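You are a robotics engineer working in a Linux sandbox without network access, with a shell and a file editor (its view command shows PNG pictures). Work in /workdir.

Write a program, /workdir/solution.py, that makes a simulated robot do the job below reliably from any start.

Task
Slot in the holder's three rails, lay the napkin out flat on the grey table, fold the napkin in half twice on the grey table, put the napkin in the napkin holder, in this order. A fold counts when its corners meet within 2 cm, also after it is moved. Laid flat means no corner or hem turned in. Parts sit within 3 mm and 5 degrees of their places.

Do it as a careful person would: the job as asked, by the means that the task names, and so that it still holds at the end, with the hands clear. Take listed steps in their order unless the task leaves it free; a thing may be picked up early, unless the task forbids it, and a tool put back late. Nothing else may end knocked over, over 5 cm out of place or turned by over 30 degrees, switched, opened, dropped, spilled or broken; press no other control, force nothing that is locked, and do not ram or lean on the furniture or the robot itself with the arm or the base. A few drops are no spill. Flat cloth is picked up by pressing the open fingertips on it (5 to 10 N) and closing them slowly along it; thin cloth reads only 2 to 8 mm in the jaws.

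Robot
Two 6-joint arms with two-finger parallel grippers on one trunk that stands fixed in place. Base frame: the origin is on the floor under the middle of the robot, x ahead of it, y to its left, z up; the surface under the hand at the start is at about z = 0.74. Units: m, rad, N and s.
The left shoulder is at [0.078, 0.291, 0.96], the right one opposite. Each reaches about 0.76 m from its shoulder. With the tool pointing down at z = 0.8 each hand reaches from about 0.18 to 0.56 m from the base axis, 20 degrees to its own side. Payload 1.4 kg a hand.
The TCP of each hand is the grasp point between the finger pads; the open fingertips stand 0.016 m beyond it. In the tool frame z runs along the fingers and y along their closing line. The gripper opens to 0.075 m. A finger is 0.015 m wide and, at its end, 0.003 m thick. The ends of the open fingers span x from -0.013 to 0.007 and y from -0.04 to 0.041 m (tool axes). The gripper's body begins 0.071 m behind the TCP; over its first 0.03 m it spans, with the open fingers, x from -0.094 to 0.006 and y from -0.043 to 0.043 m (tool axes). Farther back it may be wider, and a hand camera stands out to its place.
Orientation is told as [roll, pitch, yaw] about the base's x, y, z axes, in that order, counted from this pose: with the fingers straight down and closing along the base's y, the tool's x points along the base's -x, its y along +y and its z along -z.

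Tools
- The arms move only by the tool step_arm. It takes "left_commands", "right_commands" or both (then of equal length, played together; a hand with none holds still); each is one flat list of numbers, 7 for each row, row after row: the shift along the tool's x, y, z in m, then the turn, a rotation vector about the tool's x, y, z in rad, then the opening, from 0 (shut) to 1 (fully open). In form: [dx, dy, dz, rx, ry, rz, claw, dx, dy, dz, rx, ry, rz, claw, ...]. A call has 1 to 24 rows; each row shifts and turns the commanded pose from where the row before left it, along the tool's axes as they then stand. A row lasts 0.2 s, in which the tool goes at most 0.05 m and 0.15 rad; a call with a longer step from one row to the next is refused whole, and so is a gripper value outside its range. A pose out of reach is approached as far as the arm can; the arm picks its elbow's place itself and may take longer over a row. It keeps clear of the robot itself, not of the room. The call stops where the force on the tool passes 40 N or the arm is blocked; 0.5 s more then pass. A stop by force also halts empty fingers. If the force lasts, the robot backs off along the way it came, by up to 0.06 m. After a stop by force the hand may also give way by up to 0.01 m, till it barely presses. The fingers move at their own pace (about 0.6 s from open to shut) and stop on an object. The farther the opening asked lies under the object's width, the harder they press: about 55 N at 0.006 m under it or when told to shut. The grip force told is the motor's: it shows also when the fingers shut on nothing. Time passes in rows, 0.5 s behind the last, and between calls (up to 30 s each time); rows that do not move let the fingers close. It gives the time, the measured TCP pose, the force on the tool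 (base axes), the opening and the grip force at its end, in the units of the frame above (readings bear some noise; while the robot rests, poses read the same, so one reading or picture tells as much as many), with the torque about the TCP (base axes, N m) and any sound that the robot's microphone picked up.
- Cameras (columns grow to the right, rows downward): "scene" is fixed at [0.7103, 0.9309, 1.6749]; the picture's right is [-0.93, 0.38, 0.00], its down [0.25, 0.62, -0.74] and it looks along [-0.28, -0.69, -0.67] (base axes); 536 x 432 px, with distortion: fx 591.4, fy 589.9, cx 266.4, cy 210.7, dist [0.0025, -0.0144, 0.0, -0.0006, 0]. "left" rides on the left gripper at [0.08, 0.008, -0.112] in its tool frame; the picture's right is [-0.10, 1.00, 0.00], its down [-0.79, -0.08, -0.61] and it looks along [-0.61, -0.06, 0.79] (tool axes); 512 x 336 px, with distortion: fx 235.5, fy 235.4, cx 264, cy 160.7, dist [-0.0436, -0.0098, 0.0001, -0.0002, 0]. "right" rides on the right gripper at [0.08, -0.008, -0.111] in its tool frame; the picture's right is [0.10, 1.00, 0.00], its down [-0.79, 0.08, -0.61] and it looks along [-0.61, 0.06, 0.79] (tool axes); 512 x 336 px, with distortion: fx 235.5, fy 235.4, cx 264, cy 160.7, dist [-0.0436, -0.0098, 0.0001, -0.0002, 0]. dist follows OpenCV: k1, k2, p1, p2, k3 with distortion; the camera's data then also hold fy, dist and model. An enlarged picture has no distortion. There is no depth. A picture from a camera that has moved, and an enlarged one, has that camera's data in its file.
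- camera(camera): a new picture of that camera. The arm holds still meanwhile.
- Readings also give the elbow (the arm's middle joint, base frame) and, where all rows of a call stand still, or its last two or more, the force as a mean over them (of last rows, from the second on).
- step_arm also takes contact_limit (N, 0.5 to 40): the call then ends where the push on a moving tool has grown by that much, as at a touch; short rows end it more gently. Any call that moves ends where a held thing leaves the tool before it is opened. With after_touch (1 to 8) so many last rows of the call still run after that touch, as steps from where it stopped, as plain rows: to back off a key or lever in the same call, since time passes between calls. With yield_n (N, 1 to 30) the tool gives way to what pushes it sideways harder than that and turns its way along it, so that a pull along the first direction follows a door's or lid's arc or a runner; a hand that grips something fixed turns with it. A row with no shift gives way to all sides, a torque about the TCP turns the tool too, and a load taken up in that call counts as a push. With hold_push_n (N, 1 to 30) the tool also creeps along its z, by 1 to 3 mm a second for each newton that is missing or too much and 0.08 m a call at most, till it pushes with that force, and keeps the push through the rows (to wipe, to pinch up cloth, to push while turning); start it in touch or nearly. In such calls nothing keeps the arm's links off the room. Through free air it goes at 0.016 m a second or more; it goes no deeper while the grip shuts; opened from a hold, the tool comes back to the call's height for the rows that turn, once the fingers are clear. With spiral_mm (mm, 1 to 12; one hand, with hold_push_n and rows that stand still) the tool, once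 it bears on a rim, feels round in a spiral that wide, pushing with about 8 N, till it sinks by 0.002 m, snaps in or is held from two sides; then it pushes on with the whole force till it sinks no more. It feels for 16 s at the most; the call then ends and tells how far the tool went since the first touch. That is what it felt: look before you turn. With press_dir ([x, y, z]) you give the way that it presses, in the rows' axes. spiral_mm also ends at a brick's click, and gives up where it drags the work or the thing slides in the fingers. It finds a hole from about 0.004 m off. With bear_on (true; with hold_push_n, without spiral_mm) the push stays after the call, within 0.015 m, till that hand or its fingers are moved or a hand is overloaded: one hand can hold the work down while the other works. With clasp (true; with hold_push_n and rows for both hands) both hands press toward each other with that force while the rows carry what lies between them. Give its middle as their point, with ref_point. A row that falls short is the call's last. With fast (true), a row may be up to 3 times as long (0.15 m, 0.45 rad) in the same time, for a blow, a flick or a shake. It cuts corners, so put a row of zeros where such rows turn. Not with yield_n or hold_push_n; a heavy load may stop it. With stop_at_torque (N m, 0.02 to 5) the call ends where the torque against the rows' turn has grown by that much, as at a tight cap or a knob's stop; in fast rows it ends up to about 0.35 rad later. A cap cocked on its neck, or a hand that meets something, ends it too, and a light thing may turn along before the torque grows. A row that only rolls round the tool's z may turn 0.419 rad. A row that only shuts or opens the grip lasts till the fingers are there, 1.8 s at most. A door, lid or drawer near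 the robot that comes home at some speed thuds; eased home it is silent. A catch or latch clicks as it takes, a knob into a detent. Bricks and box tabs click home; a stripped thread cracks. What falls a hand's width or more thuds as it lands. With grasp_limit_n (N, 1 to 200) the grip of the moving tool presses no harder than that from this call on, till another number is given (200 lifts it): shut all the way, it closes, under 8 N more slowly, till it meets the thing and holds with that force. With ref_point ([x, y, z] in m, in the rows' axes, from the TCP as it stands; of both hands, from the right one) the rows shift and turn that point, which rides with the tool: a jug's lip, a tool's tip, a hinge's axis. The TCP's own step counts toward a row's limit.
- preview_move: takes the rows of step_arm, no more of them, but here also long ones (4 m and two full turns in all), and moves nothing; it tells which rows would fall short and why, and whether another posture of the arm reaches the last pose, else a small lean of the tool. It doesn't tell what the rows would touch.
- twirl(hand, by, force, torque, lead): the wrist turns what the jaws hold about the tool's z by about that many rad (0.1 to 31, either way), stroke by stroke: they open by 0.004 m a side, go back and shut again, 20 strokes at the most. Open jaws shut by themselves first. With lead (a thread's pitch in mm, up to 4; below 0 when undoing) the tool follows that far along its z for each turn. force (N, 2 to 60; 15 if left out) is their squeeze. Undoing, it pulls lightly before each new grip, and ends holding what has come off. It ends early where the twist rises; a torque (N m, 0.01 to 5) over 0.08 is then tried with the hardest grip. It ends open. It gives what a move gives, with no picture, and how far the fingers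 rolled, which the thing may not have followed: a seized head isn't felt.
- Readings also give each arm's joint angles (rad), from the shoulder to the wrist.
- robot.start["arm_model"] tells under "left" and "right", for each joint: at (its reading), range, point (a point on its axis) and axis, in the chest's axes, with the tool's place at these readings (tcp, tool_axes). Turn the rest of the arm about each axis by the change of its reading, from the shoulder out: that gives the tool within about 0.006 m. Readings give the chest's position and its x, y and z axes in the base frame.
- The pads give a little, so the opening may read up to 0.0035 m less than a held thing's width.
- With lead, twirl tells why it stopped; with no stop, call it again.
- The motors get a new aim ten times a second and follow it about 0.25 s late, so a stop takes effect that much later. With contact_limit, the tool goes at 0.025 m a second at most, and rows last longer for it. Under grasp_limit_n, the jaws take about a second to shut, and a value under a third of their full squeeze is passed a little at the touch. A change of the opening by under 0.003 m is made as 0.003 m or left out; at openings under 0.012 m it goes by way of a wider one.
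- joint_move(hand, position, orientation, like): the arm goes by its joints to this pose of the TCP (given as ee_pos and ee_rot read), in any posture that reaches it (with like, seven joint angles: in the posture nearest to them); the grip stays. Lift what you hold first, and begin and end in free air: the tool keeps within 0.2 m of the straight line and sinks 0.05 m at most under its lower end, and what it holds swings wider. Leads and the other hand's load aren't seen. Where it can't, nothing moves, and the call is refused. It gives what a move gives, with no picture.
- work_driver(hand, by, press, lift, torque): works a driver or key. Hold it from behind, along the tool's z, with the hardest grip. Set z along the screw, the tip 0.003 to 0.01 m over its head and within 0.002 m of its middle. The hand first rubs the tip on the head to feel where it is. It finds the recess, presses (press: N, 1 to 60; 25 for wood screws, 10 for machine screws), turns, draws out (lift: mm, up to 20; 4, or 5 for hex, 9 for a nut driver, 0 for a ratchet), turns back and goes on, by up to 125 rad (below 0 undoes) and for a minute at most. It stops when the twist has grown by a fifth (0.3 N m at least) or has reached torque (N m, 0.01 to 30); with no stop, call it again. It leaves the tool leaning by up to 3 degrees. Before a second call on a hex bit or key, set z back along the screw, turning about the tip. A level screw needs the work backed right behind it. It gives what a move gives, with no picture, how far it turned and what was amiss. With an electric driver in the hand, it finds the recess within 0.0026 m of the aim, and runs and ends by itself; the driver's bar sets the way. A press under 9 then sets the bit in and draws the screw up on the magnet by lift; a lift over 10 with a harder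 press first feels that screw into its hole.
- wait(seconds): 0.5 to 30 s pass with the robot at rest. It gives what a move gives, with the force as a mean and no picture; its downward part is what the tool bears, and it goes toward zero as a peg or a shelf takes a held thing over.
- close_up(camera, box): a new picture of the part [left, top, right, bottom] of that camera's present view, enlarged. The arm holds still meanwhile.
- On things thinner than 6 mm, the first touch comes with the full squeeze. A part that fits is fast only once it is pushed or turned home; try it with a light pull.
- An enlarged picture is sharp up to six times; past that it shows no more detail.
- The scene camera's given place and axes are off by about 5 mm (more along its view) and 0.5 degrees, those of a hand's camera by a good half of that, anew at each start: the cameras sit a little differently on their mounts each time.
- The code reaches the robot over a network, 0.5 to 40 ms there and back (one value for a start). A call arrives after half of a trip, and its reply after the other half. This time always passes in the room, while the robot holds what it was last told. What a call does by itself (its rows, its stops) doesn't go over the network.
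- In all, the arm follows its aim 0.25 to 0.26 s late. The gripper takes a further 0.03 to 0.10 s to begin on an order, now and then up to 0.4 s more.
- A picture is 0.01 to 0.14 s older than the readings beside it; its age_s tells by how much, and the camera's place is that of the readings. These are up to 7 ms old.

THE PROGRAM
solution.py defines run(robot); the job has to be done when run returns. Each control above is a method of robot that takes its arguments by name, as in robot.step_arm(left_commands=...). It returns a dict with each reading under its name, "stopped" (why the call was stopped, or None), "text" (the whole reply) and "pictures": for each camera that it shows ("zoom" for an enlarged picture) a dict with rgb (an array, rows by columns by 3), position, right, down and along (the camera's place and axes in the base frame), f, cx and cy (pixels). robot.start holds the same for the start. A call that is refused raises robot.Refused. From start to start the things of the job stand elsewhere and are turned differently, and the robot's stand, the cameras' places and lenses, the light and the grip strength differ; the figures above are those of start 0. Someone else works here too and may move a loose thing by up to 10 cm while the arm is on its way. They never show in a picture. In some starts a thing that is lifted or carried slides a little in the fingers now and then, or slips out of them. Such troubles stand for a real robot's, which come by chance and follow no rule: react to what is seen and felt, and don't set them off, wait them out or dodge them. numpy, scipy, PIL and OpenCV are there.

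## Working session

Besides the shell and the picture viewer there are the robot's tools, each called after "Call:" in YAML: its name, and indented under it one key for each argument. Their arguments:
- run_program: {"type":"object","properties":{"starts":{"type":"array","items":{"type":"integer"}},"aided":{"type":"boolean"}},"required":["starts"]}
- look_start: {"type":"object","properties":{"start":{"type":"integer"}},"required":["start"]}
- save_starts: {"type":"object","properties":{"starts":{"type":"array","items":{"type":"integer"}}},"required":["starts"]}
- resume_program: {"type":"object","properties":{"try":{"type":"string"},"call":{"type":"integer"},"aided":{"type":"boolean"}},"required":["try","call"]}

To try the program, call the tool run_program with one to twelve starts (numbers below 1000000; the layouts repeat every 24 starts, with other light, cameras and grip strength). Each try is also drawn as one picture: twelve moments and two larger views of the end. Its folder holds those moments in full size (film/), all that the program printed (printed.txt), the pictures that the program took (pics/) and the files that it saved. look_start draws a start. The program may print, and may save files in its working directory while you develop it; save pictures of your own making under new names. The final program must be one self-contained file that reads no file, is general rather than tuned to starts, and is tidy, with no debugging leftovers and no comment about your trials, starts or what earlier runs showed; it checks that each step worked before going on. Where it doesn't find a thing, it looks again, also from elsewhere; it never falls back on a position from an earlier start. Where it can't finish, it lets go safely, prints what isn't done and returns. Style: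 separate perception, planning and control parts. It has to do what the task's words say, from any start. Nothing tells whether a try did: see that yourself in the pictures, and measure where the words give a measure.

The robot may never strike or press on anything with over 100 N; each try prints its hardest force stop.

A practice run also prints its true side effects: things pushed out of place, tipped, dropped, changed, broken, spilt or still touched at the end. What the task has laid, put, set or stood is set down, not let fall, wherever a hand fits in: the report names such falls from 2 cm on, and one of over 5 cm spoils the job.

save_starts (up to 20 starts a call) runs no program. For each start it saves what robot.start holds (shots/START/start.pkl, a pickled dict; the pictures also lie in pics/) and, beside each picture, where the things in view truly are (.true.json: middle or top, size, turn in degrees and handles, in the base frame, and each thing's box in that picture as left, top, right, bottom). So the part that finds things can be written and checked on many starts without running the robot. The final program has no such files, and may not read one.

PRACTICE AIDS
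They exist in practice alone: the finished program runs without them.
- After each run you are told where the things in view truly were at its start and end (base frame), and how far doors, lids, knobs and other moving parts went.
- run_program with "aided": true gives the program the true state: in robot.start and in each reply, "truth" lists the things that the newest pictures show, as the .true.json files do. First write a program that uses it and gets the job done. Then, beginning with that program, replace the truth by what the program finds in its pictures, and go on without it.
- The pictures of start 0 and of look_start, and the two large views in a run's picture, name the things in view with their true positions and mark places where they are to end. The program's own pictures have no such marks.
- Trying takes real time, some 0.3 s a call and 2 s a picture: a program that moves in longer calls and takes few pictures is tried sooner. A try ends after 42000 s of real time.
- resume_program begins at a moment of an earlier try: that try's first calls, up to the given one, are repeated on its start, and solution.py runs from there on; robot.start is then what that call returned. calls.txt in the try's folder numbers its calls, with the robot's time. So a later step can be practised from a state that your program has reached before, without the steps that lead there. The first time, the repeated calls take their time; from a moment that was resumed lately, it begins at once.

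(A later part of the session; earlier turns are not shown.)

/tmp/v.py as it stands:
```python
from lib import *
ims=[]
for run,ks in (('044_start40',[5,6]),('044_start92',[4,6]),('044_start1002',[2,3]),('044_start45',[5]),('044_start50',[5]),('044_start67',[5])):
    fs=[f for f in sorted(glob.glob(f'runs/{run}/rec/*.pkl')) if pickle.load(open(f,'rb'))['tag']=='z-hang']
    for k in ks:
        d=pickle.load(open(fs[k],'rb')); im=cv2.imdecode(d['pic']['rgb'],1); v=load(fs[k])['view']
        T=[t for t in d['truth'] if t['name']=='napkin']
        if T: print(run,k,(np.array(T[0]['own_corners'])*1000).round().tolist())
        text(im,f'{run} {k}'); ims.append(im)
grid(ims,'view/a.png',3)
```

```bash
cd /workdir; cat parts/p00*; cat parts/p05*; cat parts/p60*; cat parts/p70*
```

```text
"""Builds the napkin holder, spreads the napkin, folds it twice and puts it in the holder."""

import copy

import cv2
import numpy as np
from scipy import ndimage
from scipy.spatial.transform import Rotation

HANDS = ("left", "right")
TABLE_Z, TABLE_BEFORE = 0.74, 0.29
NEAREST_X = 0.21
STAND_FRONT, STAND_Z, STAND_HALF = 0.16, 0.82, 0.03

# The holder, measured from the middle of its underside.
BASE_HALF, BASE_TOP = 0.127, 0.008
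MIRROR_HALF = 0.104
POST_AT, POST_HALF, POST_TOP = 0.115, 0.010, 0.038
CHEEK_TOP = 0.0275
PEARL_Z, PEARL_RADIUS = 0.0445, 0.007
PEARLS = np.array([[x, y, PEARL_Z] for x in (-POST_AT, POST_AT) for y in (-POST_AT, POST_AT)])

RAIL_LENGTH, RAIL_WIDTH, RAIL_HEIGHT = 0.208, 0.012, 0.024
RAIL_HALF = np.array([RAIL_LENGTH, RAIL_WIDTH, RAIL_HEIGHT]) / 2
LYING_HALF = RAIL_HALF[[0, 2, 1]]
DEBUG = {}  #DEV

JAW_TRAVEL = 0.075
FINGERTIP = np.array([-0.003, 0.0, 0.016])
FINGER_SHAPE = ((0.005, 0, 0.016), (0.005, 0.003, 0.016), (-0.010, 0, 0.016), (0.015, 0.016, -0.05),
                (0.017, 0.019, -0.069), (-0.05, 0, -0.069), (0.0, 0.019, -0.075))

NAPKIN_SIDE = 0.33
SPREAD, HALVED, QUARTERED = (NAPKIN_SIDE / np.array(parts) for parts in ((2, 2), (2, 4), (4, 4)))
import sys, os, time, pickle  #DEV
np.set_printoptions(precision=4, suppress=True, linewidth=190)  #DEV
DEV = dict(pics=[], t0=time.time(), file=None, truth=None, tag='')  #DEV
def log(*a):  #DEV
    if DEV['file'] is None: DEV['file'] = open('log.txt', 'a', buffering=1) if '/runs/' in os.getcwd() else sys.stdout  #DEV
    print(*a, file=DEV['file'])  #DEV
def record(rig, camera, picture, reply, view):  #DEV
    watch()  #DEV
    DEV['truth'] = reply.get('truth', DEV['truth']); n = len(DEV['pics']); DEV['pics'].append(n)  #DEV
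    os.makedirs('rec', exist_ok=True)  #DEV
    pic = dict(picture); pic['rgb'] = cv2.imencode('.png', picture['rgb'][..., ::-1])[1]  #DEV
    pickle.dump(dict(pic=pic, cam=camera, tag=DEV['tag'], grey=rig.grey[camera], truth=reply.get('truth'), fingers=np.packbits(view.fingers), cal=(view.pose.p, view.pose.R), tools={h: (a.pose.p, a.pose.R) for h, a in rig.arms.items()}, qs={h: a.q for h, a in rig.arms.items()}, lead={h: a.lead for h, a in rig.arms.items()}, lag={h: a.aim_q - a.q for h, a in rig.arms.items()}, r={k: v for k, v in rig.reply.items() if k not in ('pictures', 'text', 'truth')}), open(f'rec/{n:03d}.pkl', 'wb'))  #DEV
    log(f'  pic {n} {camera} {DEV["tag"]}')  #DEV
def trace(rig, chunks):  #DEV
    watch()  #DEV
    for l in rig.reply['text'].splitlines():  #DEV
        if not l.startswith(('left_', 'right_', 'time_s', 'chest', 'left joints allow', 'right joints allow', 'truth', 'stops so far')): log('    TEXT', l[:300])  #DEV
    for a, c in chunks.items(): log(f"    t={rig.reply['time_s']:.1f} real={time.time()-DEV['t0']:.0f} {a.name[0]} n={len(c)} tip={(a.tip*1000).round(1)} miss={(a.miss*1000).round(1)} rot={np.degrees(rotvec(a.goal.R@a.pose.R.T)).round(1)} lag={((a.aim_q-a.q)*1000).round(0)} F={rig.reply[a.name+'_wrist_force']} w={a.width} gf={a.squeeze} {rig.reply['stopped'] or ''}")  #DEV
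def truth(name): return [t for t in DEV['truth'] if t['name'] == name]  #DEV
def start_number(): return int(os.getcwd().split('start')[-1].split('_')[0])  #DEV
DEV['limit'] = 1500  #DEV
def watch():  #DEV
    if '/runs/' in os.getcwd() and time.time() - DEV['t0'] > DEV['limit']: raise KeyboardInterrupt('watchdog')  #DEV
class Counted:  #DEV
    def __init__(s, robot, n=0): s.r = robot; s.start = robot.start; s.Refused = robot.Refused; DEV['calls'] = n  #DEV
    def __getattr__(s, k):  #DEV
        def f(**kw): r = getattr(s.r, k)(**kw); DEV['calls'] += 1; return r  #DEV
        return f  #DEV
def checkpoint(b, name, **extra):  #DEV
    c = b.calibration; d = dict(start=b.rig.robot.start, calls=DEV['calls'], state=c.state, spread=c.spread, reply={k: v for k, v in b.rig.reply.items() if k != 'pictures'}, slotted=[(p.p, p.R) for p in b.slotted], extra=extra, arms={h: {k: getattr(a, k) for k in ('aim_q', 'goal_q', 'lead', 'push', 'opening', 'motors')} for h, a in b.rig.arms.items()})  #DEV
    pickle.dump(d, open(f'ck_{name}.pkl', 'wb')); log('CHECKPOINT', name, 'call', DEV['calls'])  #DEV
def restore(cls, robot, file):  #DEV
    DEV['t0'] = time.time(); d = pickle.load(open(file, 'rb')); r = Counted(robot, d['calls']); r.start = d['start']; b = cls(r)  #DEV
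    b.calibration = c = Calibration(b.arms, Pose()); c.state, c.spread = d['state'], d['spread']; b.rig.read(d['reply']); b.slotted = [Pose(*p) for p in d['slotted']]  #DEV
    for h, a in b.rig.arms.items():  #DEV
        a.__dict__.update(d['arms'][h]); a.calibrate(c.state[c.part[a]][:6], c.state[c.part[a]][6:])  #DEV
    return b, d['extra']  #DEV
def napkin_truth(tag=''):  #DEV
    for t in (truth('napkin') if DEV['truth'] else [])[:1]:  #DEV
        oc = np.array(t['own_corners']); log('NAPKIN', tag, 'open', t['lies_open'], 'top', t['top_z'], (oc * 1000).round().astype(int).tolist(), 'sides', (np.linalg.norm(oc - np.roll(oc, 1, 0), axis=1) * 1000).round())  #DEV
def rail_truth(rail, holder):  #DEV
    if not DEV['truth']: return  #DEV
    H = [t for t in truth('napkin holder') if 'centre' in t]; R = truth('rhinestone rail')  #DEV
    if not H or not R: return log('    truth: none')  #DEV
    H = flat_pose(at_height(H[0]['centre'], TABLE_Z), np.radians(H[0]['yaw'] + 90)); mine = holder.inverse() @ rail  #DEV
    t = min(R, key=lambda t: norm(H.inverse() @ t['centre'] - mine.p))  #DEV
    log('    truth: rail', ((H.inverse() @ t['centre']) * 1000).round(), 'yaw', t['yaw'], 'tilt', t['tilt'], t['foot_top_z'], 'believed', (mine.p * 1000).round(1), round(np.degrees(mine.yaw), 1), 'holder', H.p[:2], round(np.degrees(H.yaw)))  #DEV
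def rails_truth():  #DEV
    H = [t for t in truth('napkin holder') if 'centre' in t] if DEV['truth'] else []  #DEV
    if not H: return None  #DEV
    H = flat_pose(at_height(H[0]['centre'], TABLE_Z), np.radians(H[0]['yaw'] + 90))  #DEV
    return [((H.inverse() @ t['centre']) * 1000).round().astype(int).tolist() + [t['tilt']] for t in truth('rhinestone rail')]  #DEV
def zoom(rig, tag, point, reach=.2): DEV['tag'] = tag; rig.zoom(np.array(point), reach); napkin_truth(tag)  #DEV
def corners_true(): t = truth('napkin') if DEV['truth'] else []; return np.array(t[0]['own_corners']) if t else None  #DEV
def fold_truth(tag):  #DEV
    c = corners_true()  #DEV
    if c is not None: log(tag, 'xy gaps', np.sort(np.linalg.norm(c[:, None, :2] - c[None, :, :2], axis=-1)[np.triu_indices(4, 1)] * 1000).round())  #DEV
def peep(rig, tag, arms):  #DEV
    if DEV.get('peep') or not arms: DEV['tag'] = tag; [rig.look(c) for c in [a.name for a in arms] or ['scene']]  #DEV
def corner_ids(grips):  #DEV
    c = corners_true(); d = [np.linalg.norm((c - g.corner.point)[:, :2], axis=1) for g in grips] if c is not None else []  #DEV
    return ''.join(str(e.argmin()) if e.min() < .03 else 'abcd'[e.argmin()] if e.min() < .07 else '-' for e in d)  #DEV


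# =============================================================================
# Control: the arms
# =============================================================================

class Halt(Exception):
    """A step that cannot be finished."""


class Arm:
    """One arm's readings and commands.

    goal is where the tool is meant to be. The pose that the robot is told, aim, leads it by
    what the joints' friction takes, and by what a wanted push on the work takes."""

    BEHIND = np.array([-10, -27, -13, -16, -15, -18]) * 1e-3
    AHEAD = np.array([10, 20, 15, 13, 15, 18]) * 1e-3
    PLAY = np.array([3.2, 1.1, 0.0, 1.6, 2.5, 3.7]) * 1e-3
    STIFFNESS = np.array([80.0, 80.0, 80.0, 10.0, 10.0, 10.0])

    def __init__(self, name, start):
        self.name, self.side = name, 1 if name == "left" else -1
        chest = Pose(start["chest position"], np.array(start["chest axes"]).T)
        self.told = self.chain = Chain(start["arm_model"][name], chest)
        tool = Pose(start[name + "_ee_pos"], Rotation.from_euler("xyz", start[name + "_ee_rot"]).as_matrix() @ FINGERS_DOWN)
        self.told_mount = self.mount = tool.inverse() @ View(start["pictures"][name]).pose
        self.opening, self.lead = JAW_TRAVEL, np.zeros(6)
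        self.read(start)
        self.restart()

    def read(self, reply):
        self.motors = np.array(reply[self.name + "_joint angles"])[Chain.MOVING]
        self.width = reply[self.name + "_gripper_width"]
        self.squeeze = reply[self.name + "_gripper_force"]

    def read_camera(self, camera):
        """Takes the joint angles from the pose that is told with a picture."""
        tool, slopes = self.told.jacobian(self.motors)
        error = tool.error_to(camera @ self.told_mount.inverse())
        self.motors = self.motors + np.linalg.lstsq(slopes, error, rcond=1e-3)[0]

    def calibrate(self, offsets, mount):
        self.chain = self.told.offset_by(offsets)
        self.mount = self.told_mount.turned(mount[3:]).shifted(mount[:3])
        self.goal = self.chain.forward(self.goal_q)

    @property
    def q(self):
        return self.motors - self.PLAY * np.clip(self.lead / self.AHEAD, -1, 1)

    @property
    def pose(self):
        return self.chain.forward(self.q)

    def restart(self):
        """Takes the command to lie where the arm is."""
        self.aim_q, self.lead, self.push = self.motors, np.zeros(6), np.zeros(3)
        self.stay()

    def stay(self):
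        """Makes the place that the arm has got to its goal."""
        self.goal_q, self.goal = self.q, self.pose

    def advance(self, q, push):
        """Moves the goal on to these joint angles, and gives the aim that brings the arm there."""
        self.lead = np.clip(self.lead + 5 * (q - self.goal_q), self.BEHIND, self.AHEAD)
        (self.goal, slopes), self.goal_q, self.push = self.chain.jacobian(q), q, push
        return q + self.lead + slopes[:3].T @ push / self.STIFFNESS

    def stand_free(self):
        """Takes in that the arm stands in free air: the robot's command lies no farther off than friction allows."""
        self.aim_q = self.q + np.clip(self.aim_q - self.q, 1.6 * self.BEHIND, 1.6 * self.AHEAD)

    def trim(self):
        """The aim that takes out what is left of the error in free air."""
        error = self.goal_q - self.q
        lag = np.clip(self.aim_q - self.q, 1.6 * self.BEHIND, 1.6 * self.AHEAD)
        lead = np.where(error > 0, np.maximum(lag, 0.8 * self.AHEAD), np.minimum(lag, 0.8 * self.BEHIND))
        self.lead = np.where(np.abs(error) > 0.0015, lead, lag - error)
        return self.goal_q + self.lead

    @property
    def tip(self):
        return self.pose @ FINGERTIP

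    @property
    def miss(self):
        return self.goal @ FINGERTIP - self.tip


class Way:
    """A waypoint: the tool's pose, the jaws' opening and the force to push with. None keeps the pose or opening."""

    def __init__(self, pose=None, opening=None, push=(0.0, 0.0, 0.0), swing=False):
        self.pose, self.opening, self.push, self.swing = pose, opening, np.array(push, float), swing


class Rig:
    """The robot's arms and cameras."""

    def __init__(self, robot):
        self.robot = robot
        self.arms = {name: Arm(name, robot.start) for name in HANDS}
        self.left, self.right = self.arms["left"], self.arms["right"]
        self.grey = {name: View(picture).grey for name, picture in robot.start["pictures"].items()}
        self.scene = View(robot.start["pictures"]["scene"])
        self.reply = robot.start

    def other(self, arm):
        return self.left if arm is self.right else self.right

    def read(self, reply):
        self.reply = reply
        for arm in self.arms.values():
            arm.read(reply)

    def look(self, camera, box=None):
        if box is None:
            reply = self.robot.camera(camera=camera)
        else:
            reply = self.robot.close_up(camera=camera, box=[int(v) for v in box])
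        picture = reply["pictures"][camera if box is None else "zoom"]
        view = View(picture, self.grey[camera])
        if camera in self.arms:
            arm = self.arms[camera]
            arm.read_camera(view.pose)
            view.pose = arm.pose @ arm.mount
            view.mark_fingers(arm.pose, arm.width)
        for arm in self.arms.values():
            if arm.name != camera:
                view.mark_balls(arm.chain.body(arm.q))
        record(self, camera, picture, reply, view)  #DEV
        return view

    def zoom(self, point, reach):
        """An enlarged picture from the scene camera of the level square that reaches so far round the point."""
        pixels = self.scene.project(point + reach * np.array([[x, y, 0.0] for x in (-1, 1) for y in (-1, 1)]))
        low = np.clip(pixels.min(axis=0), 0, self.scene.size - 41)
        return self.look("scene", np.r_[low, np.clip(pixels.max(axis=0), low + 40, self.scene.size - 1)])

    def move(self, *legs, speed=0.035, settle=0.0, free=True, **options):
        """Runs legs, each a dict from arm to Way, the arms in step. speed is in metres a row.

        With settle, it corrects the end till it is that near. A move in free air that falls short
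        is tried once more. Tells whether it ran to its end."""
        tracks = {arm: [] for arm in self.arms.values() if any(arm in leg for leg in legs)}
        for number, leg in enumerate(legs):
            count = max(self.rows_for(arm, way, speed) for arm, way in leg.items())
            parts = np.arange(1, count + 1) / count
            if number == len(legs) - 1 and count > 1:
                parts = np.r_[parts[:-1], 1 - 0.3 / count, 1.0]
            for arm, track in tracks.items():
                track += self.track(arm, leg.get(arm, Way(push=arm.push)), parts)
        ends = {arm: Way(arm.goal, arm.opening) for arm in tracks}
        done = self.play(tracks, **options)
        if free and not done and not self.reply["stopped"]:
            done = self.move(ends, speed=speed, free=False)
        if done and settle:
            self.settle(list(tracks), settle)
        return done

    def go(self, arm, pose=None, opening=None, push=(0.0, 0.0, 0.0), swing=False, **options):
        return self.move({arm: Way(pose, opening, push, swing)}, **options)

    def settle(self, arms, within, tries=3):
        for _ in range(tries):
            off = [arm for arm in arms if norm(arm.miss) > within or arm.goal.gap(arm.pose)[1] > 8 * within]
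            if not off:
                return
            self.play({arm: [(arm.trim(), arm.opening)] for arm in off})

    @staticmethod
    def rows_for(arm, way, speed):
        q = arm.goal_q if way.pose is None else arm.chain.solve(way.pose, None if way.swing else arm.goal_q)[0]
        shift, turn = arm.goal.gap(arm.chain.forward(q))
        turn = max(turn, np.abs(q - arm.goal_q).max() * (1.0 if way.swing else 0.5))
        jaws = 0.0 if way.opening is None else abs(way.opening - arm.opening)
        return int(np.ceil(max(shift / speed, turn / min(0.13, 6 * speed), norm(way.push - arm.push) / 4,
                               jaws / speed if speed < 0.01 else 0.0, 0.5)))

    @staticmethod
    def track(arm, way, parts):
        """The aims and openings of one leg: straight, or by the joints if it is a swing."""
        begin, begin_q, push, opening = arm.goal, arm.goal_q, arm.push, arm.opening
        end = begin if way.pose is None else way.pose
        end_q = arm.chain.solve(end)[0] if way.swing else None
        arm.opening = opening if way.opening is None else float(np.clip(way.opening, 0, JAW_TRAVEL))
        rows = []
        for part in parts:
            if way.swing:
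                q = begin_q + part * (end_q - begin_q)
            else:
                q = arm.chain.solve(begin.toward(end, part), arm.goal_q)[0]
                if part == 1 and norm(arm.chain.forward(q) @ FINGERTIP - end @ FINGERTIP) > .004: log('UNREACHED', arm.name, end.p, arm.chain.forward(q).gap(end))  #DEV
            rows.append((arm.advance(q, push + part * (way.push - push)), opening + part * (arm.opening - opening)))
        return rows

    def play(self, tracks, **options):
        """Sends tracks of (aim, opening) as rows that keep to the robot's limits."""
        rows = {arm: [] for arm in tracks}
        last = {arm: arm.aim_q for arm in tracks}
        for aims in zip(*tracks.values()):
            gaps = [arm.told.forward(last[arm]).gap(arm.told.forward(q)) for arm, (q, _) in zip(tracks, aims)]
            count = int(np.ceil(max(max(shift / 0.047, turn / 0.143, 0.5) for shift, turn in gaps)))
            for arm, (q, opening) in zip(tracks, aims):
                for before, after in zip(np.linspace(last[arm], q, count + 1), np.linspace(last[arm], q, count + 1)[1:]):
                    step = arm.told.forward(before).inverse() @ arm.told.forward(after)
                    rows[arm].append((after, [*step.p, *rotvec(step.R), opening / JAW_TRAVEL]))
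                last[arm] = q
        for first in range(0, len(next(iter(rows.values()))), 24):
            chunks = {arm: rows[arm][first:first + 24] for arm in rows}
            self.read(self.robot.step_arm(**{arm.name + "_commands": [float(v) for _, row in chunk for v in row]
                                             for arm, chunk in chunks.items()}, **options))
            for arm, chunk in chunks.items():
                arm.aim_q = chunk[-1][0]
            trace(self, chunks)  #DEV
            if self.reply["stopped"]:
                for arm in chunks:
                    arm.restart()
                return False
            short = [arm for arm in chunks if arm.name + " hand out of reach" in self.reply["text"]]
            if short:
                for arm in chunks:
                    self.resync(arm)
                return False
        return True

    def resync(self, arm):
        """Sets the robot's command to where the arm is, after rows that fell short."""
        arm.restart()
        try:
            self.read(self.robot.joint_move(hand=arm.name, position=self.reply[arm.name + "_ee_pos"],
                                            orientation=self.reply[arm.name + "_ee_rot"],
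                                            like=self.reply[arm.name + "_joint angles"]))
            log('  RESYNC', arm.name, ((arm.aim_q - arm.motors) * 1000).round(), self.reply['time_s'], self.reply['text'][:200] if self.reply['stopped'] else '')  #DEV
        except self.robot.Refused:
            log('  RESYNC refused')  #DEV
            arm.stay()


# =============================================================================
# The job: looking round
# =============================================================================

class Bench:
    """The robot at the table: gets about, looks, and keeps track of the holder."""

    TRAVEL_Z = TABLE_Z + 0.11

    def __init__(self, robot):
        self.rig = Rig(robot)
        self.arms = list(self.rig.arms.values())
        self.calibration = None
        self.slotted = []

    @property
    def holder(self):
        return self.calibration.holder

    @property
    def keep_out(self):
        """The part of the table's plan beyond the holder, where other pink things stand."""
        return TABLE_CHART.points(TABLE_Z)[..., 1] > self.holder.p[1] + BASE_HALF

    def travel(self, goals, opening=None, settle=0.0):
        """Takes the arms to these poses, rising clear of the table first. An arm that gets stuck draws off and tries again."""
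        for _ in range(3):
            rise = {arm: Way(arm.goal.shifted((self.TRAVEL_Z - arm.tip[2]) * UP)) for arm in goals
                    if arm.tip[2] < self.TRAVEL_Z - 0.03}
            joints = {arm: arm.chain.solve(rise[arm].pose, arm.goal_q)[0] if arm in rise else arm.goal_q for arm in self.arms}
            idle = [arm for arm in self.arms if arm.tip[2] > self.TRAVEL_Z - 0.03 and arm.opening > 0]
            swings = [{arm: Way(pose, opening if arm in goals else None, swing=True) for arm, pose in stage.items()}
                      for stage in plan_route(joints, goals, idle)]
            done = self.rig.move(*([rise] if rise else []), *swings, speed=0.04, free=False)
            if done or all(arm.pose.gap(pose)[0] < 0.03 and arm.pose.gap(pose)[1] < 0.2 for arm, pose in goals.items()):
                break
            log('  STUCK')  #DEV
            for arm in goals:
                room = at_height([0.36, 0.25 * arm.side], max(arm.tip[2], self.TRAVEL_Z))
                self.rig.go(arm, arm.goal.shifted(0.06 * unit(room - arm.tip)), free=False)
        for arm in goals:
            arm.stand_free()
        if settle:
            self.rig.settle(list(goals), settle)

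    def rest(self, arms):
        away = {arm: rest_pose(arm) for arm in arms if norm(rest_pose(arm).p - arm.pose.p) > 0.03}
        if away:
            self.travel(away)

    def sight_holder(self, arm, view, anew=False):
        """Measures the holder in a hand's picture; anew, it may have been moved. Gives its pose in that picture, or None."""
        guess, score = spot_holder(view, self.holder)
        if score < 0.1:
            return None
        seen, agree, spread = fit_holder(view, guess, np.r_[[0.02] * 3, [0.08] * 3],
                                         rails=[guess @ place for place in self.slotted], pearls=PEARLS if anew else ())
        log(f'  holder {arm.name} score {score:.2f} agree {agree}', len(DEBUG.get('pearls', ())))  #DEV
        if agree < (50 if anew else 90):
            return None
        if anew:
            self.calibration.forget_holder(seen)
        self.calibration.add_holder(arm, view, seen, spread)
        return seen

    def look_at_holder(self, arm, yaw=0.0):
        """Finds the holder again. Gives a picture of the whole of it, and its pose in that picture."""
        for turn in yaw + np.array([0.0, 0.0, 0.3, -0.3, 0.6]):
            pose = view_pose(arm, self.holder.p - 0.04 * direction(turn), turn, 0.36, 0.55)
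            if pose is not None:
                self.travel({arm: pose}, JAW_TRAVEL)
                view, before = self.rig.look(arm.name), self.holder
                seen = self.sight_holder(arm, view, anew=True)
                if seen is not None and norm(self.holder.p - before.p) < 0.025:
                    return view, seen
        raise Halt("the holder was lost from sight")

    def find_holder(self):
        """Finds the holder, and learns from pictures of it where the hands truly are."""
        DEV['tag'] = 'cal'  #DEV
        self.rest(self.arms)
        holder, score = max((spot_holder(self.rig.look(camera)) for camera in ("scene",) + HANDS), key=lambda s: s[1])
        if score < 0.15:
            raise Halt("the holder was not found")
        self.calibration = Calibration(self.arms, holder)
        for arm in (self.rig.right, self.rig.left):
            views = []
            for turn, height in ((0.0, 0.36), (1.3, 0.34), (0.7, 0.25), (-0.7, 0.25), (-1.4, 0.34)):
                pose = view_pose(arm, self.holder.p, heading(outward(arm, self.holder.p)) + turn * arm.side, height)
                if pose is not None:
                    self.travel({arm: pose})
                    views.append(self.rig.look(arm.name))
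                    self.sight_holder(arm, views[-1])
            self.calibration.add_fingertips(arm, views)
            if arm is self.rig.right:
                self.rest([arm])
        log('CAL', (self.calibration.state * 1000).round(0))  #DEV

    def check_sheet(self, near, half):
        """The napkin as a sheet, if it lies as a rectangle of these half sizes; else None."""
        self.rest(self.arms)
        DEV['tag'] = 'z-check'  #DEV
        layers = np.prod(SPREAD / half)
        found = measure_sheet(Sight(self.rig.zoom(near, 1.5 * half[0]), near[2] + 0.004 * layers - 0.003), half, self.keep_out)
        napkin_truth(f'check{layers:.0f}')  #DEV
        if found is None:
            return None
        sheet, faults = found
        log('SHEET', (sheet.frame.p[:2] * 1000).round(), round(sheet.frame.yaw, 2), (sheet.half * 2000).round(), 'corners', (faults[:4] * 1000).round(), 'rim', np.sort(faults[4:][np.isfinite(faults[4:])] * 1000)[::-1][:5].round(), 'unseen', np.isnan(faults).sum())  #DEV
        if 'judge' in DEV: return sheet if DEV['judge'](self, sheet, layers) else None  #DEV
        slack = 0.01 if layers == 1 else 0.02
        return sheet if np.abs(sheet.half - half).max() < slack / 2 + 0.001 and not (faults > slack).any() else None

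    def survey(self, near):
        """Looks at the napkin from both sides, and again where part of it was not seen."""
        rig, sights, napkin = self.rig, [], None
        goals = {arm: view_pose(arm, near + [0.0, 0.1 * arm.side, 0.0], -arm.side * np.pi / 2, 0.36, 0.5)
                 for arm in self.arms}
        for _ in range(5):
            goals = {arm: pose for arm, pose in goals.items() if pose is not None}
            if not goals:
                break
            self.travel(goals, JAW_TRAVEL)
            sights += [Sight(rig.look(arm.name)) for arm in goals]
            napkin = Napkin(sights, self.keep_out)
            if not napkin.found or len(napkin.unseen) < 40:
                break
            gap = napkin.unseen[np.linalg.norm(napkin.unseen - napkin.unseen.mean(axis=0), axis=1).argmin()]
            arm = rig.left if gap[1] > 0.05 else rig.right
            self.rest([rig.other(arm)])
            goals = {arm: view_pose(arm, gap, heading(outward(arm, gap)), 0.35)}
        return napkin
```

```bash
cd /workdir; cat parts/p30* parts/p32* parts/p42*; cat v.py zc.py fz.py st.py | head -120
```

```text
# =============================================================================
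# Perception: the napkin
# =============================================================================

TABLE_CHART = Chart((0.1, -0.75), (0.9, 0.5), 0.002)


class Corner:
    """A tip of the napkin's outline. flaw is small where it looks like one of its own corners, lying flat."""

    def __init__(self, point, inward, hems, flaw):
        self.point, self.inward, self.hems, self.flaw = point, inward, hems, flaw


class Sight:
    """What one picture shows of purple cloth, drawn on the table's plan."""

    def __init__(self, view, z=TABLE_Z + 0.001):
        self.view, self.z = view, z
        points = TABLE_CHART.points(z)
        pixels = view.project(points)
        ahead = (points - view.pose.p) @ view.pose.R[:, 2] > 0.6 * np.linalg.norm(points - view.pose.p, axis=-1)
        self.known = ahead & view.shows(pixels, 2) & (view.sample(view.fingers, pixels) == 0)
        self.distance = np.where(self.known, np.linalg.norm(points - view.pose.p, axis=-1), np.inf)
        self.purple = view.sample(view.purple, pixels) * self.known
        self.light = view.sample(view.light, pixels)
        strong = self.purple[self.purple > 0.18]
        self.level = 0.5 * np.median(strong) if strong.size else 0.18
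        cloth = cv2.morphologyEx((self.purple > self.level).astype(np.uint8), cv2.MORPH_OPEN, np.ones((2, 2), np.uint8))
        self.cloth = ndimage.binary_fill_holes(cloth)

    def outline(self, region):
        """Points 1.5 mm apart round the cloth that lies in the region, and which of them are truly seen."""
        labels = ndimage.label(self.cloth)[0]
        counts = np.bincount(labels[region & self.cloth], minlength=1)
        if counts.max() < 100:
            return np.zeros((0, 3)), np.zeros(0, bool)
        piece = labels == counts.argmax()
        near = ndimage.binary_dilation(piece, iterations=2)
        shade = np.where(ndimage.binary_erosion(piece), 2 * self.level, self.purple * near).astype(np.float32)
        fine = cv2.resize(shade, None, fx=3, fy=3, interpolation=cv2.INTER_LINEAR) > self.level
        ring = max(cv2.findContours(fine.astype(np.uint8), cv2.RETR_EXTERNAL, cv2.CHAIN_APPROX_NONE)[0], key=len)
        ring = ndimage.gaussian_filter1d((ring[:, 0, ::-1] - 1) / 3, 2, axis=0, mode="wrap")
        if cv2.contourArea(ring.astype(np.float32), True) < 0:
            ring = ring[::-1]
        run = np.r_[0, np.cumsum(np.linalg.norm(np.diff(ring, axis=0), axis=1))] * TABLE_CHART.cell
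        ring = np.stack([np.interp(np.arange(0, run[-1], 0.0015), run, ring[:, i]) for i in (0, 1)], axis=1)
        seen = ndimage.binary_erosion(self.known, iterations=2)[tuple(np.round(ring).astype(int).T)]
        return TABLE_CHART.point(ring, self.z), seen

    def corners(self, region):
        points, seen = self.outline(region)
        if len(points) < 60:
            return []
        back, on = np.roll(points, 13, axis=0) - points, np.roll(points, -13, axis=0) - points
        angles = np.arctan2(np.cross(on, back)[:, 2], (on * back).sum(axis=1)) % (2 * np.pi)
        tips = (angles == ndimage.minimum_filter1d(angles, 17, mode="wrap")) & (angles < np.radians(152))
        return [self.corner_at(points, i) for i in np.flatnonzero(tips)
                if seen.take(np.arange(i - 12, i + 13), mode="wrap").all()]

    def corner_at(self, points, index):
        """Fits the two hems that meet at this point of the outline."""
        hems, wobble = [], 0.0
        for sign in (1, -1):
            hem = points.take(index + sign * np.arange(3, 19), axis=0, mode="wrap")
            _, spread, axes = np.linalg.svd(hem - hem.mean(axis=0))
            hems.append((hem.mean(axis=0), axes[0] * np.sign(axes[0] @ (hem[-1] - hem[0]))))
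            wobble += spread[1] / 4
        (first, one), (second, two) = hems
        angle, inward = np.arccos(np.clip(one @ two, -1, 1)), unit(one + two)
        meet = first + one * np.linalg.lstsq(np.c_[one, -two], second - first, rcond=None)[0][0]
        blunt = norm(meet - points[index])
        point = meet if blunt < 0.005 else points[index]
        wedge = np.array([point + a * one + b * two for a in np.linspace(0.005, 0.03, 7) for b in np.linspace(0.005, 0.03, 7)])
        shading = ndimage.map_coordinates(self.light, TABLE_CHART.index(wedge).T, order=1).std()
        flaws = np.array([(angle - np.pi / 2) / 0.2, wobble / 0.001, blunt / 0.003, shading / 0.06])
        corner = Corner(point, inward, (one, two), norm(flaws))
        corner.flaws = flaws  #DEV
        return corner


def find_tip(sight, near, toward):
    """The point of the cloth's outline near this place that lies farthest in a direction. None if none shows."""
    points, seen = sight.outline(np.linalg.norm(TABLE_CHART.points(TABLE_Z) - near, axis=-1) < 0.07)
    points = points[seen & (np.linalg.norm(points - near, axis=1) < 0.07)]
    return at_height(points[(points @ toward).argmax()], TABLE_Z) if len(points) > 20 else None


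class Napkin:
    """The napkin as several pictures show it together. found is False if none does."""

    def __init__(self, sights, keep_out=None):
        self.sights = sights
        nearest = np.argmin([sight.distance for sight in sights], axis=0)
        known = np.any([sight.known for sight in sights], axis=0)
        cloth = np.take_along_axis(np.array([sight.cloth for sight in sights]), nearest[None], axis=0)[0]
        labels = ndimage.label(cloth if keep_out is None else cloth & ~keep_out)[0]
        counts = np.bincount(labels[labels > 0], minlength=1)
        self.found = counts.max() * TABLE_CHART.cell ** 2 > 0.004
        if not self.found:
            return
        self.mask = ndimage.binary_fill_holes(labels == counts.argmax())
        self.points = TABLE_CHART.point(np.argwhere(self.mask), TABLE_Z)
        self.centre, self.area = self.points.mean(axis=0), len(self.points) * TABLE_CHART.cell ** 2
        self.unseen = TABLE_CHART.point(np.argwhere(ndimage.binary_dilation(self.mask, iterations=6) & ~known & ~self.mask),
                                        TABLE_Z)
        self.corners = []
        for corner in sorted((c for sight in sights for c in sight.corners(self.mask)), key=lambda c: c.flaw):
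            if all(norm(corner.point - other.point) > 0.025 for other in self.corners):
                self.corners.append(corner)


class Sheet:
    """The napkin lying as a rectangle: frame is its middle, half its half sizes."""

    RIM = np.array([point for s in np.linspace(-1, 1, 12, endpoint=False) for point in ((s, -1), (1, s), (-s, 1), (-1, -s))])

    def __init__(self, frame, half):
        self.frame, self.half = frame, np.array(half, float)

    @classmethod
    def around(cls, napkin, half):
        """The rectangle of these half sizes, the longer one first, that covers the napkin best."""
        box = cv2.boxPoints(cv2.minAreaRect(napkin.points[:, :2].astype(np.float32)))
        longer = max(box[1] - box[0], box[2] - box[1], key=norm)
        period = np.pi / 2 if half[0] == half[1] else np.pi
        return cls(flat_pose(at_height(box.mean(axis=0), TABLE_Z), wrap(heading(longer), period)), half)

    def at(self, u, v):
        """The point at these parts of the half sizes."""
        return self.frame @ [u * self.half[0], v * self.half[1], 0.0]

    def outline_in(self, sight):
        local = self.frame.inverse() @ TABLE_CHART.points(TABLE_Z)
        points, seen = sight.outline((np.abs(local[..., :2]) < self.half + 0.02).all(axis=-1))
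        return points[seen]

    def fitted(self, points, give=0.004):
        """The rectangle that fits outline points best. Its half sizes may give by about so much."""
        sheet = self
        for scale in (0.02, 0.01, 0.005, 0.003, 0.003):
            local = (sheet.frame.inverse() @ points)[:, :2]
            axis = (np.abs(local) - sheet.half).argmax(axis=1)
            normal = np.eye(2)[axis] * np.sign(local)
            errors = (local * normal).sum(axis=1) - sheet.half[axis]
            slopes = np.c_[normal, local[:, 0] * normal[:, 1] - local[:, 1] * normal[:, 0], np.abs(normal)]
            weights = 1 / (1 + (errors / scale) ** 2) / 0.01 ** 2
            firm = 1 / np.square([0.03, 0.03, 0.3, give, give])
            step = np.linalg.solve(slopes.T @ (weights[:, None] * slopes) + np.diag(firm),
                                   slopes.T @ (weights * errors) + firm * np.r_[0, 0, 0, self.half - sheet.half])
            sheet = Sheet(sheet.frame @ flat_pose([step[0], step[1], 0.0], step[2]), sheet.half + step[3:])
        return sheet

    def faults(self, sight, points):
        """How far the cloth's outline strays from each point of the rim; nan where the picture doesn't show."""
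        rim = np.array([self.at(u, v) for u, v in self.RIM])
        shown = ndimage.map_coordinates(ndimage.binary_erosion(sight.known, iterations=6), TABLE_CHART.index(rim).T, order=0)
        if len(points) == 0:
            return np.full(len(rim), np.nan)
        gaps = np.linalg.norm(rim[:, None, :2] - points[None, :, :2], axis=-1).min(axis=1)
        return np.where(shown, gaps, np.nan)


def measure_sheet(sight, half, keep_out):
    """The cloth in a picture as a rectangle of about these half sizes, and its rim's faults. None if there is none."""
    napkin = Napkin([sight], keep_out)
    guess = Sheet.around(napkin, half) if napkin.found else None
    points = [] if guess is None else guess.outline_in(sight)
    if len(points) < 150:
        return None
    sheet = guess.fitted(points)
    return sheet, sheet.faults(sight, points)


def tip_pose(tip, axes):
    """The tool's pose that has its fingertips at this point."""
    return Pose(np.asarray(tip, float) - axes @ FINGERTIP, axes)


def outward(arm, point):
    return direction(heading(np.asarray(point) - arm.chain.base))


def carry_pose(tip, yaw, lean=0.0):
    """The fingers leaning by so much about their closing line, away from the camera's side."""
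    return tip_pose(tip, tool_axes(yaw, lean * direction(yaw)))


def arms_apart(joints):
    """The gap between two arms at these joint angles."""
    return balls_apart(*(arm.chain.body(q) for arm, q in joints.items()))


def clearance(poses):
    return arms_apart({arm: arm.chain.solve(pose)[0] for arm, pose in poses.items()})


def route_clearance(joints, stages):
    """The least gap between the arms, or one and the stand, on swings through stages of joint angles."""
    gaps = []
    for stage in stages:
        for part in np.linspace(0.1, 1, 10):
            now = {arm: q + part * (stage.get(arm, q) - q) for arm, q in joints.items()}
            gaps += [arms_apart(now)] + [arm.chain.off_stand(now[arm]) + 0.013 for arm in stage]
        joints = {**joints, **stage}
    return min(gaps)


def plan_route(joints, goals, idle):
    """Stages of poses that take the arms from these joint angles to their goals, clear of the robot. Idle arms may make way."""
    singly = [{arm: pose} for arm, pose in goals.items()]
    aside = {arm: rest_pose(arm) for arm in joints if arm in goals or arm in idle}
    halfway = {arm: arm.chain.forward((joints[arm] + arm.chain.solve(pose)[0]) / 2) for arm, pose in goals.items()}
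    routes = [[goals], singly, singly[::-1]]
    routes += [[{arm: pose.shifted([out, 0.0, 0.0]) for arm, pose in halfway.items()}, goals] for out in (0.05, 0.1)]
    routes += [[{arm: pose}, goals] for arm, pose in aside.items()] + [[aside, goals]]
    best = (-np.inf, None)
    for route in routes:
        gap = route_clearance(joints, [{arm: arm.chain.solve(pose)[0] for arm, pose in stage.items()} for stage in route])
        best = (gap, route) if gap > best[0] + 0.003 else best
        if gap > 0.025:
            break
    if best[0] < .025 or best[1] is not routes[0]: log(f'  ROUTE gap {best[0]:.3f}', [i for i, r in enumerate(routes) if r is best[1]], [[a.name for a in s] for s in best[1]])  #DEV
    return best[1]


def off_holder(arm, q, holder):
    """How far the hand, but for its fingertips, keeps from the holder."""
    balls = np.delete(arm.chain.body(q)[9:], 8, axis=0)
    return min(off_box(balls, holder, (BASE_HALF, BASE_HALF, POST_TOP)), balls_apart(balls, np.c_[holder @ PEARLS, [0.011] * 4]))


def can_pinch(arm, pose, holder):
    """Whether the arm reaches this low pose with something to spare, clear of the stand and the holder."""
    wrist = pose @ [-0.044, 0.0, -0.185] - arm.chain.base
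    if norm(wrist[:2]) > 0.55 or abs(wrap(tool_yaw(pose) - heading(wrist))) > 2.0:
        return False
    q, reached = arm.chain.solve(pose.shifted(0.008 * outward(arm, pose.p)))
    return reached and arm.chain.off_stand(q) > 0.022 and off_holder(arm, q, holder) > 0.003


def pinch_pose(arm, point, yaw, swerve, holder, lean=0.0):
    """A reachable pose with both fingertips level at this point, turned from yaw by swerve at most, and its cost.

    It leans by lean or more, if it can."""
    turns = np.arange(-int(swerve / 0.13), int(swerve / 0.13) + 1) * 0.13
    for cost, turn, lean in sorted((abs(turn) + 0.8 * abs(part - lean), turn, part) for turn in turns
                                   for part in np.arange(-6, 7) * 0.1):
        pose = carry_pose(point, yaw + turn, lean)
        if can_pinch(arm, pose, holder):
            return pose, cost
    return None, np.inf


def view_pose(arm, target, yaw, height, slant=0.31):
    """A reachable pose from which the arm's camera, about so high, sees the target clear of the fingers."""
    sight = unit([-0.3, 0.0, 0.95])
    for back in np.arange(0.0, 0.4, 0.03):
        for lift in (height, height - 0.03, height - 0.06):
            eye = target + lift * (UP - slant * direction(yaw)) - back * outward(arm, target)
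            eye[0] = max(eye[0], NEAREST_X)
            axes = tool_axes(yaw)
            turn = np.cross(axes @ sight, unit(target - eye))
            axes = rot(unit(turn) * np.arcsin(norm(turn))) @ axes
            pose = Pose(eye - axes @ arm.mount.p, axes)
            q, reached = arm.chain.solve(pose)
            if reached and pose.p[0] > NEAREST_X and pose.p[2] > TABLE_Z + 0.1 and arm.chain.off_stand(q) > 0.02:
                return pose
    return None


def rest_pose(arm):
    return carry_pose([0.29, 0.42 * arm.side, 0.94], 0.0)


def tool_yaw(pose):
    """The yaw that tool_axes takes for this pose, lean aside."""
    lean = np.cross(-UP, pose.R[:, 2])
    upright = rot(-unit(lean) * np.arccos(np.clip(-pose.R[2, 2], -1, 1))) @ pose.R
    return heading(-upright[:, 0])
# python v.py run:round,... tags cols scale : hand pictures of given rounds
from lib import *
import re
ims=[]; tags=sys.argv[2].split(','); os.system('rm -f view/a.png')
for spec in sys.argv[1].split(','):
    run,k=spec.split(':'); run='runs/'+run.replace('_','_start'); n=-1; got={}
    for l in open(run+'/log.txt'):
        n+=l.startswith('GRIPS'); m=re.match(r'  pic (\d+) (\w+) (\S+)',l)
        if m and n==int(k)-1 and m[3] in tags: got.setdefault((m[2],m[3]),int(m[1]))
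    for cam in ('left','right','scene'):
        for t in tags:
            if (cam,t) in got:
                d=pickle.load(open(f'{run}/rec/{got[cam,t]:03d}.pkl','rb')); im=cv2.imdecode(d['pic']['rgb'],1)
                if cam!='scene': im=im[40:250,140:390]
                im=cv2.resize(im,None,fx=float(sys.argv[4]),fy=float(sys.argv[4])); text(im,f'{spec[4:]} {cam[0]} {t}'); ims.append(im)
grid(ims,'view/a.png',int(sys.argv[3])); print(len(ims))
# python3 zc.py runglobs tag cols cell [rounds a-b]: scene zooms drawn on the table plan, with true corners
from lib import *
os.system('rm -f view/a.png'); ims=[]; cols=int(sys.argv[3]); cell=float(sys.argv[4]); R=float(sys.argv[6]) if len(sys.argv)>6 else .22
for run in sorted(sum([glob.glob('runs/'+g) for g in sys.argv[1].split(',')],[])):
    fs=[f for f in sorted(glob.glob(run+'/rec/*.pkl')) if any(pickle.load(open(f,'rb'))['tag'].startswith(t) for t in sys.argv[2].split(','))]
    for k,f in eval(f'list(enumerate(fs))[{sys.argv[5] if len(sys.argv)>5 else ":"}]'):
        d=load(f); v=d['view']; T=[t for t in (d['truth'] or []) if t['name']=='napkin']; n=Napkin([Sight(v)]) if not T else None
        c=np.array(T[0]['centre']) if T else n.centre if n.found else v.on_level(v.size/2,TABLE_Z); ch=Chart(c-R,c+R,cell); px=v.project(ch.points(TABLE_Z+.001))
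        im=np.dstack([v.sample(v.rgb[...,j],px) for j in (2,1,0)]); im=np.clip(im*(165/np.exp(v.grey[2])),0,255).astype(np.uint8)
        if T:
            for p in np.array(T[0]['own_corners']): dots(im,ch.index(v.on_level(v.project(p),TABLE_Z))[::-1],(0,255,0),1,1.6)
        im=im[::-1,::-1].copy(); text(im,f"{run.split('start')[-1]}:{k} {T[0]['lies_open'] if T else ''}"); ims.append(im)
grid(ims,'view/a.png',cols); print(len(ims))
# python fz.py runglobs tags cols scale : scene zooms after the flat checkpoint
from lib import *
import re
ims=[]; os.system('rm -f view/a.png')
for run in sum([sorted(glob.glob('runs/'+g)) for g in sys.argv[1].split(',')],[]):
    s=open(run+'/log.txt').read(); s=s[max(0,s.find('CHECKPOINT flat')):]
    for n,t in eval("[m for m in re.findall(r'  pic (\\d+) \\w+ (\\S+)',s) if m[1] in sys.argv[2].split(',')][%s]"%(sys.argv[5] if len(sys.argv)>5 else ':')):
        d=pickle.load(open(f'{run}/rec/{int(n):03d}.pkl','rb')); im=cv2.imdecode(d['pic']['rgb'],1); sc=float(sys.argv[4])
        im=cv2.resize(im,None,fx=sc,fy=sc,interpolation=cv2.INTER_AREA); text(im,f"{run.split('start')[-1]}:{n} {t}"); ims.append(im)
grid(ims,'view/a.png',int(sys.argv[3])); print(len(ims))
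import sys,glob,re
for d in sorted(glob.glob('runs/'+sys.argv[1])):
    out=[]; real=''
    for l in open(d+'/log.txt'):
        if l.startswith('    t='): real=l.split()[1][5:]
        elif l.startswith('NAPKIN check'): out.append(' >'+re.search(r'open (\S+)',l)[1][1:]+' |')
        elif l.startswith('NAPKIN z-let'): out.append(' let'+re.search(r'open (\S+)',l)[1][1:])
        elif l.startswith('GRIPS'): out.append(' '+l.split()[-1].replace('away','A').replace('toward','T'))
        elif l.startswith(('TOW','SHORT','TAKE','FIX','TIDY')): out.append(' '+l.split()[0])
        elif l.startswith(('FOLD1','FOLD2','PUT','DONE','HALT','FOLD no','ERROR','watchdog')): out.append(' '+re.sub(r'\.? +',' ',l.strip())[:50])
        elif 'TEXT' in l and 'left the tool' not in l:
            w=' !'+('body' if 'body' in l else 'other' if 'other arm' in l else 'blocked' if 'blocked' in l else 'force' if 'force' in l else 'sound' if 'sound' in l or 'thud' in l else 'joint')
            if out[-1:]!=[w]: out.append(w)
    print(d.split('start')[-1]+':',''.join(out),f'[{real}]')
```

```bash
cd /workdir; python st.py '050_start10[4569]'; python zc.py 050_start104,050_start109 z-check 10 0.0024 0:20
```

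```text
104:  >.33 | T:3- >.5 | Af*:32 >.75 | T*:01 let.9 FIX >.96 | >.51 | FOLD1 xy gaps [ 3 5 328 329 330 332.] >.28 | FOLD2 xy gaps [14 22 26 37 46 59.] >.28 | T*:-- TOW >.18 | T:- TOW >.24 | T:- TOW >.36 | T:-c >.43 | Tf*:3- >.26 | T*:32 >.18 | Tf:3 TOW >.19 | T:d TOW >.32 | T:1 TOW >.29 | A:3- >.37 | Af*:3a >.31 | T:1 TAKE >.31 | T:- TOW >.32 | T:db watchdog [1799]
105:  >.35 | T:0- TAKE >.35 | T:0- TAKE >.35 | T:3 TOW >.32 | A:ad >.43 | Af:01 >.84 | T*:32 let.85 FIX >.86 | Tf*:01 >.8 | A*:32 let.9 FIX >.96 | Af*:01 >.85 | T*:32 let.92 FIX >.97 | >.52 | FOLD1 xy gaps [ 4 7 330 330 333 334.] >.28 | FOLD2 xy gaps [21 34 39 42 68 80.] >.28 | T*:-- >.28 | Tf*:-0 >.22 | A:cd >.22 | Tf:cd >.21 | A:20 >.19 | Tf:a TOW watchdog [1796]
106:  !body >.33 | T:-- >.41 | Tf*:a2 >.4 | A:a3 >.49 | Tf:-3 >.33 | T:ad >.29 | Tf:-2 TAKE >.29 | Tf:a TOW >.24 | T:2 TOW >.29 | T*:03 >.6 | Tf*:12 >.81 | A:-3 let.65 FIX >.66 | Af:-2 >.69 | T:03 >.83 | Tf*:12 >.77 | A:-3 let.74 FIX >.77 | Af:12 >.79 | T*:03 let.94 FIX >.98 | watchdog [1790]
109:  >.33 | T:2 TOW >.38 | A:ac let.46 FIX >.51 | Af:-3 >.39 | T:a2 >.42 | Tf:-3 >.31 | T:0 TOW >.24 | T:3 TOW >.21 | T:a TOW >.25 | T:b TOW >.18 | T:2 TOW >.27 | A:03 let.29 FIX >.3 | Tf:- TOW >.3 | T:d- >.24 | Tf:- TOW >.19 | T:- TOW >.15 | T:a TOW >.26 | A:2- >.24 | Af:cd watchdog [1787]
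38
```

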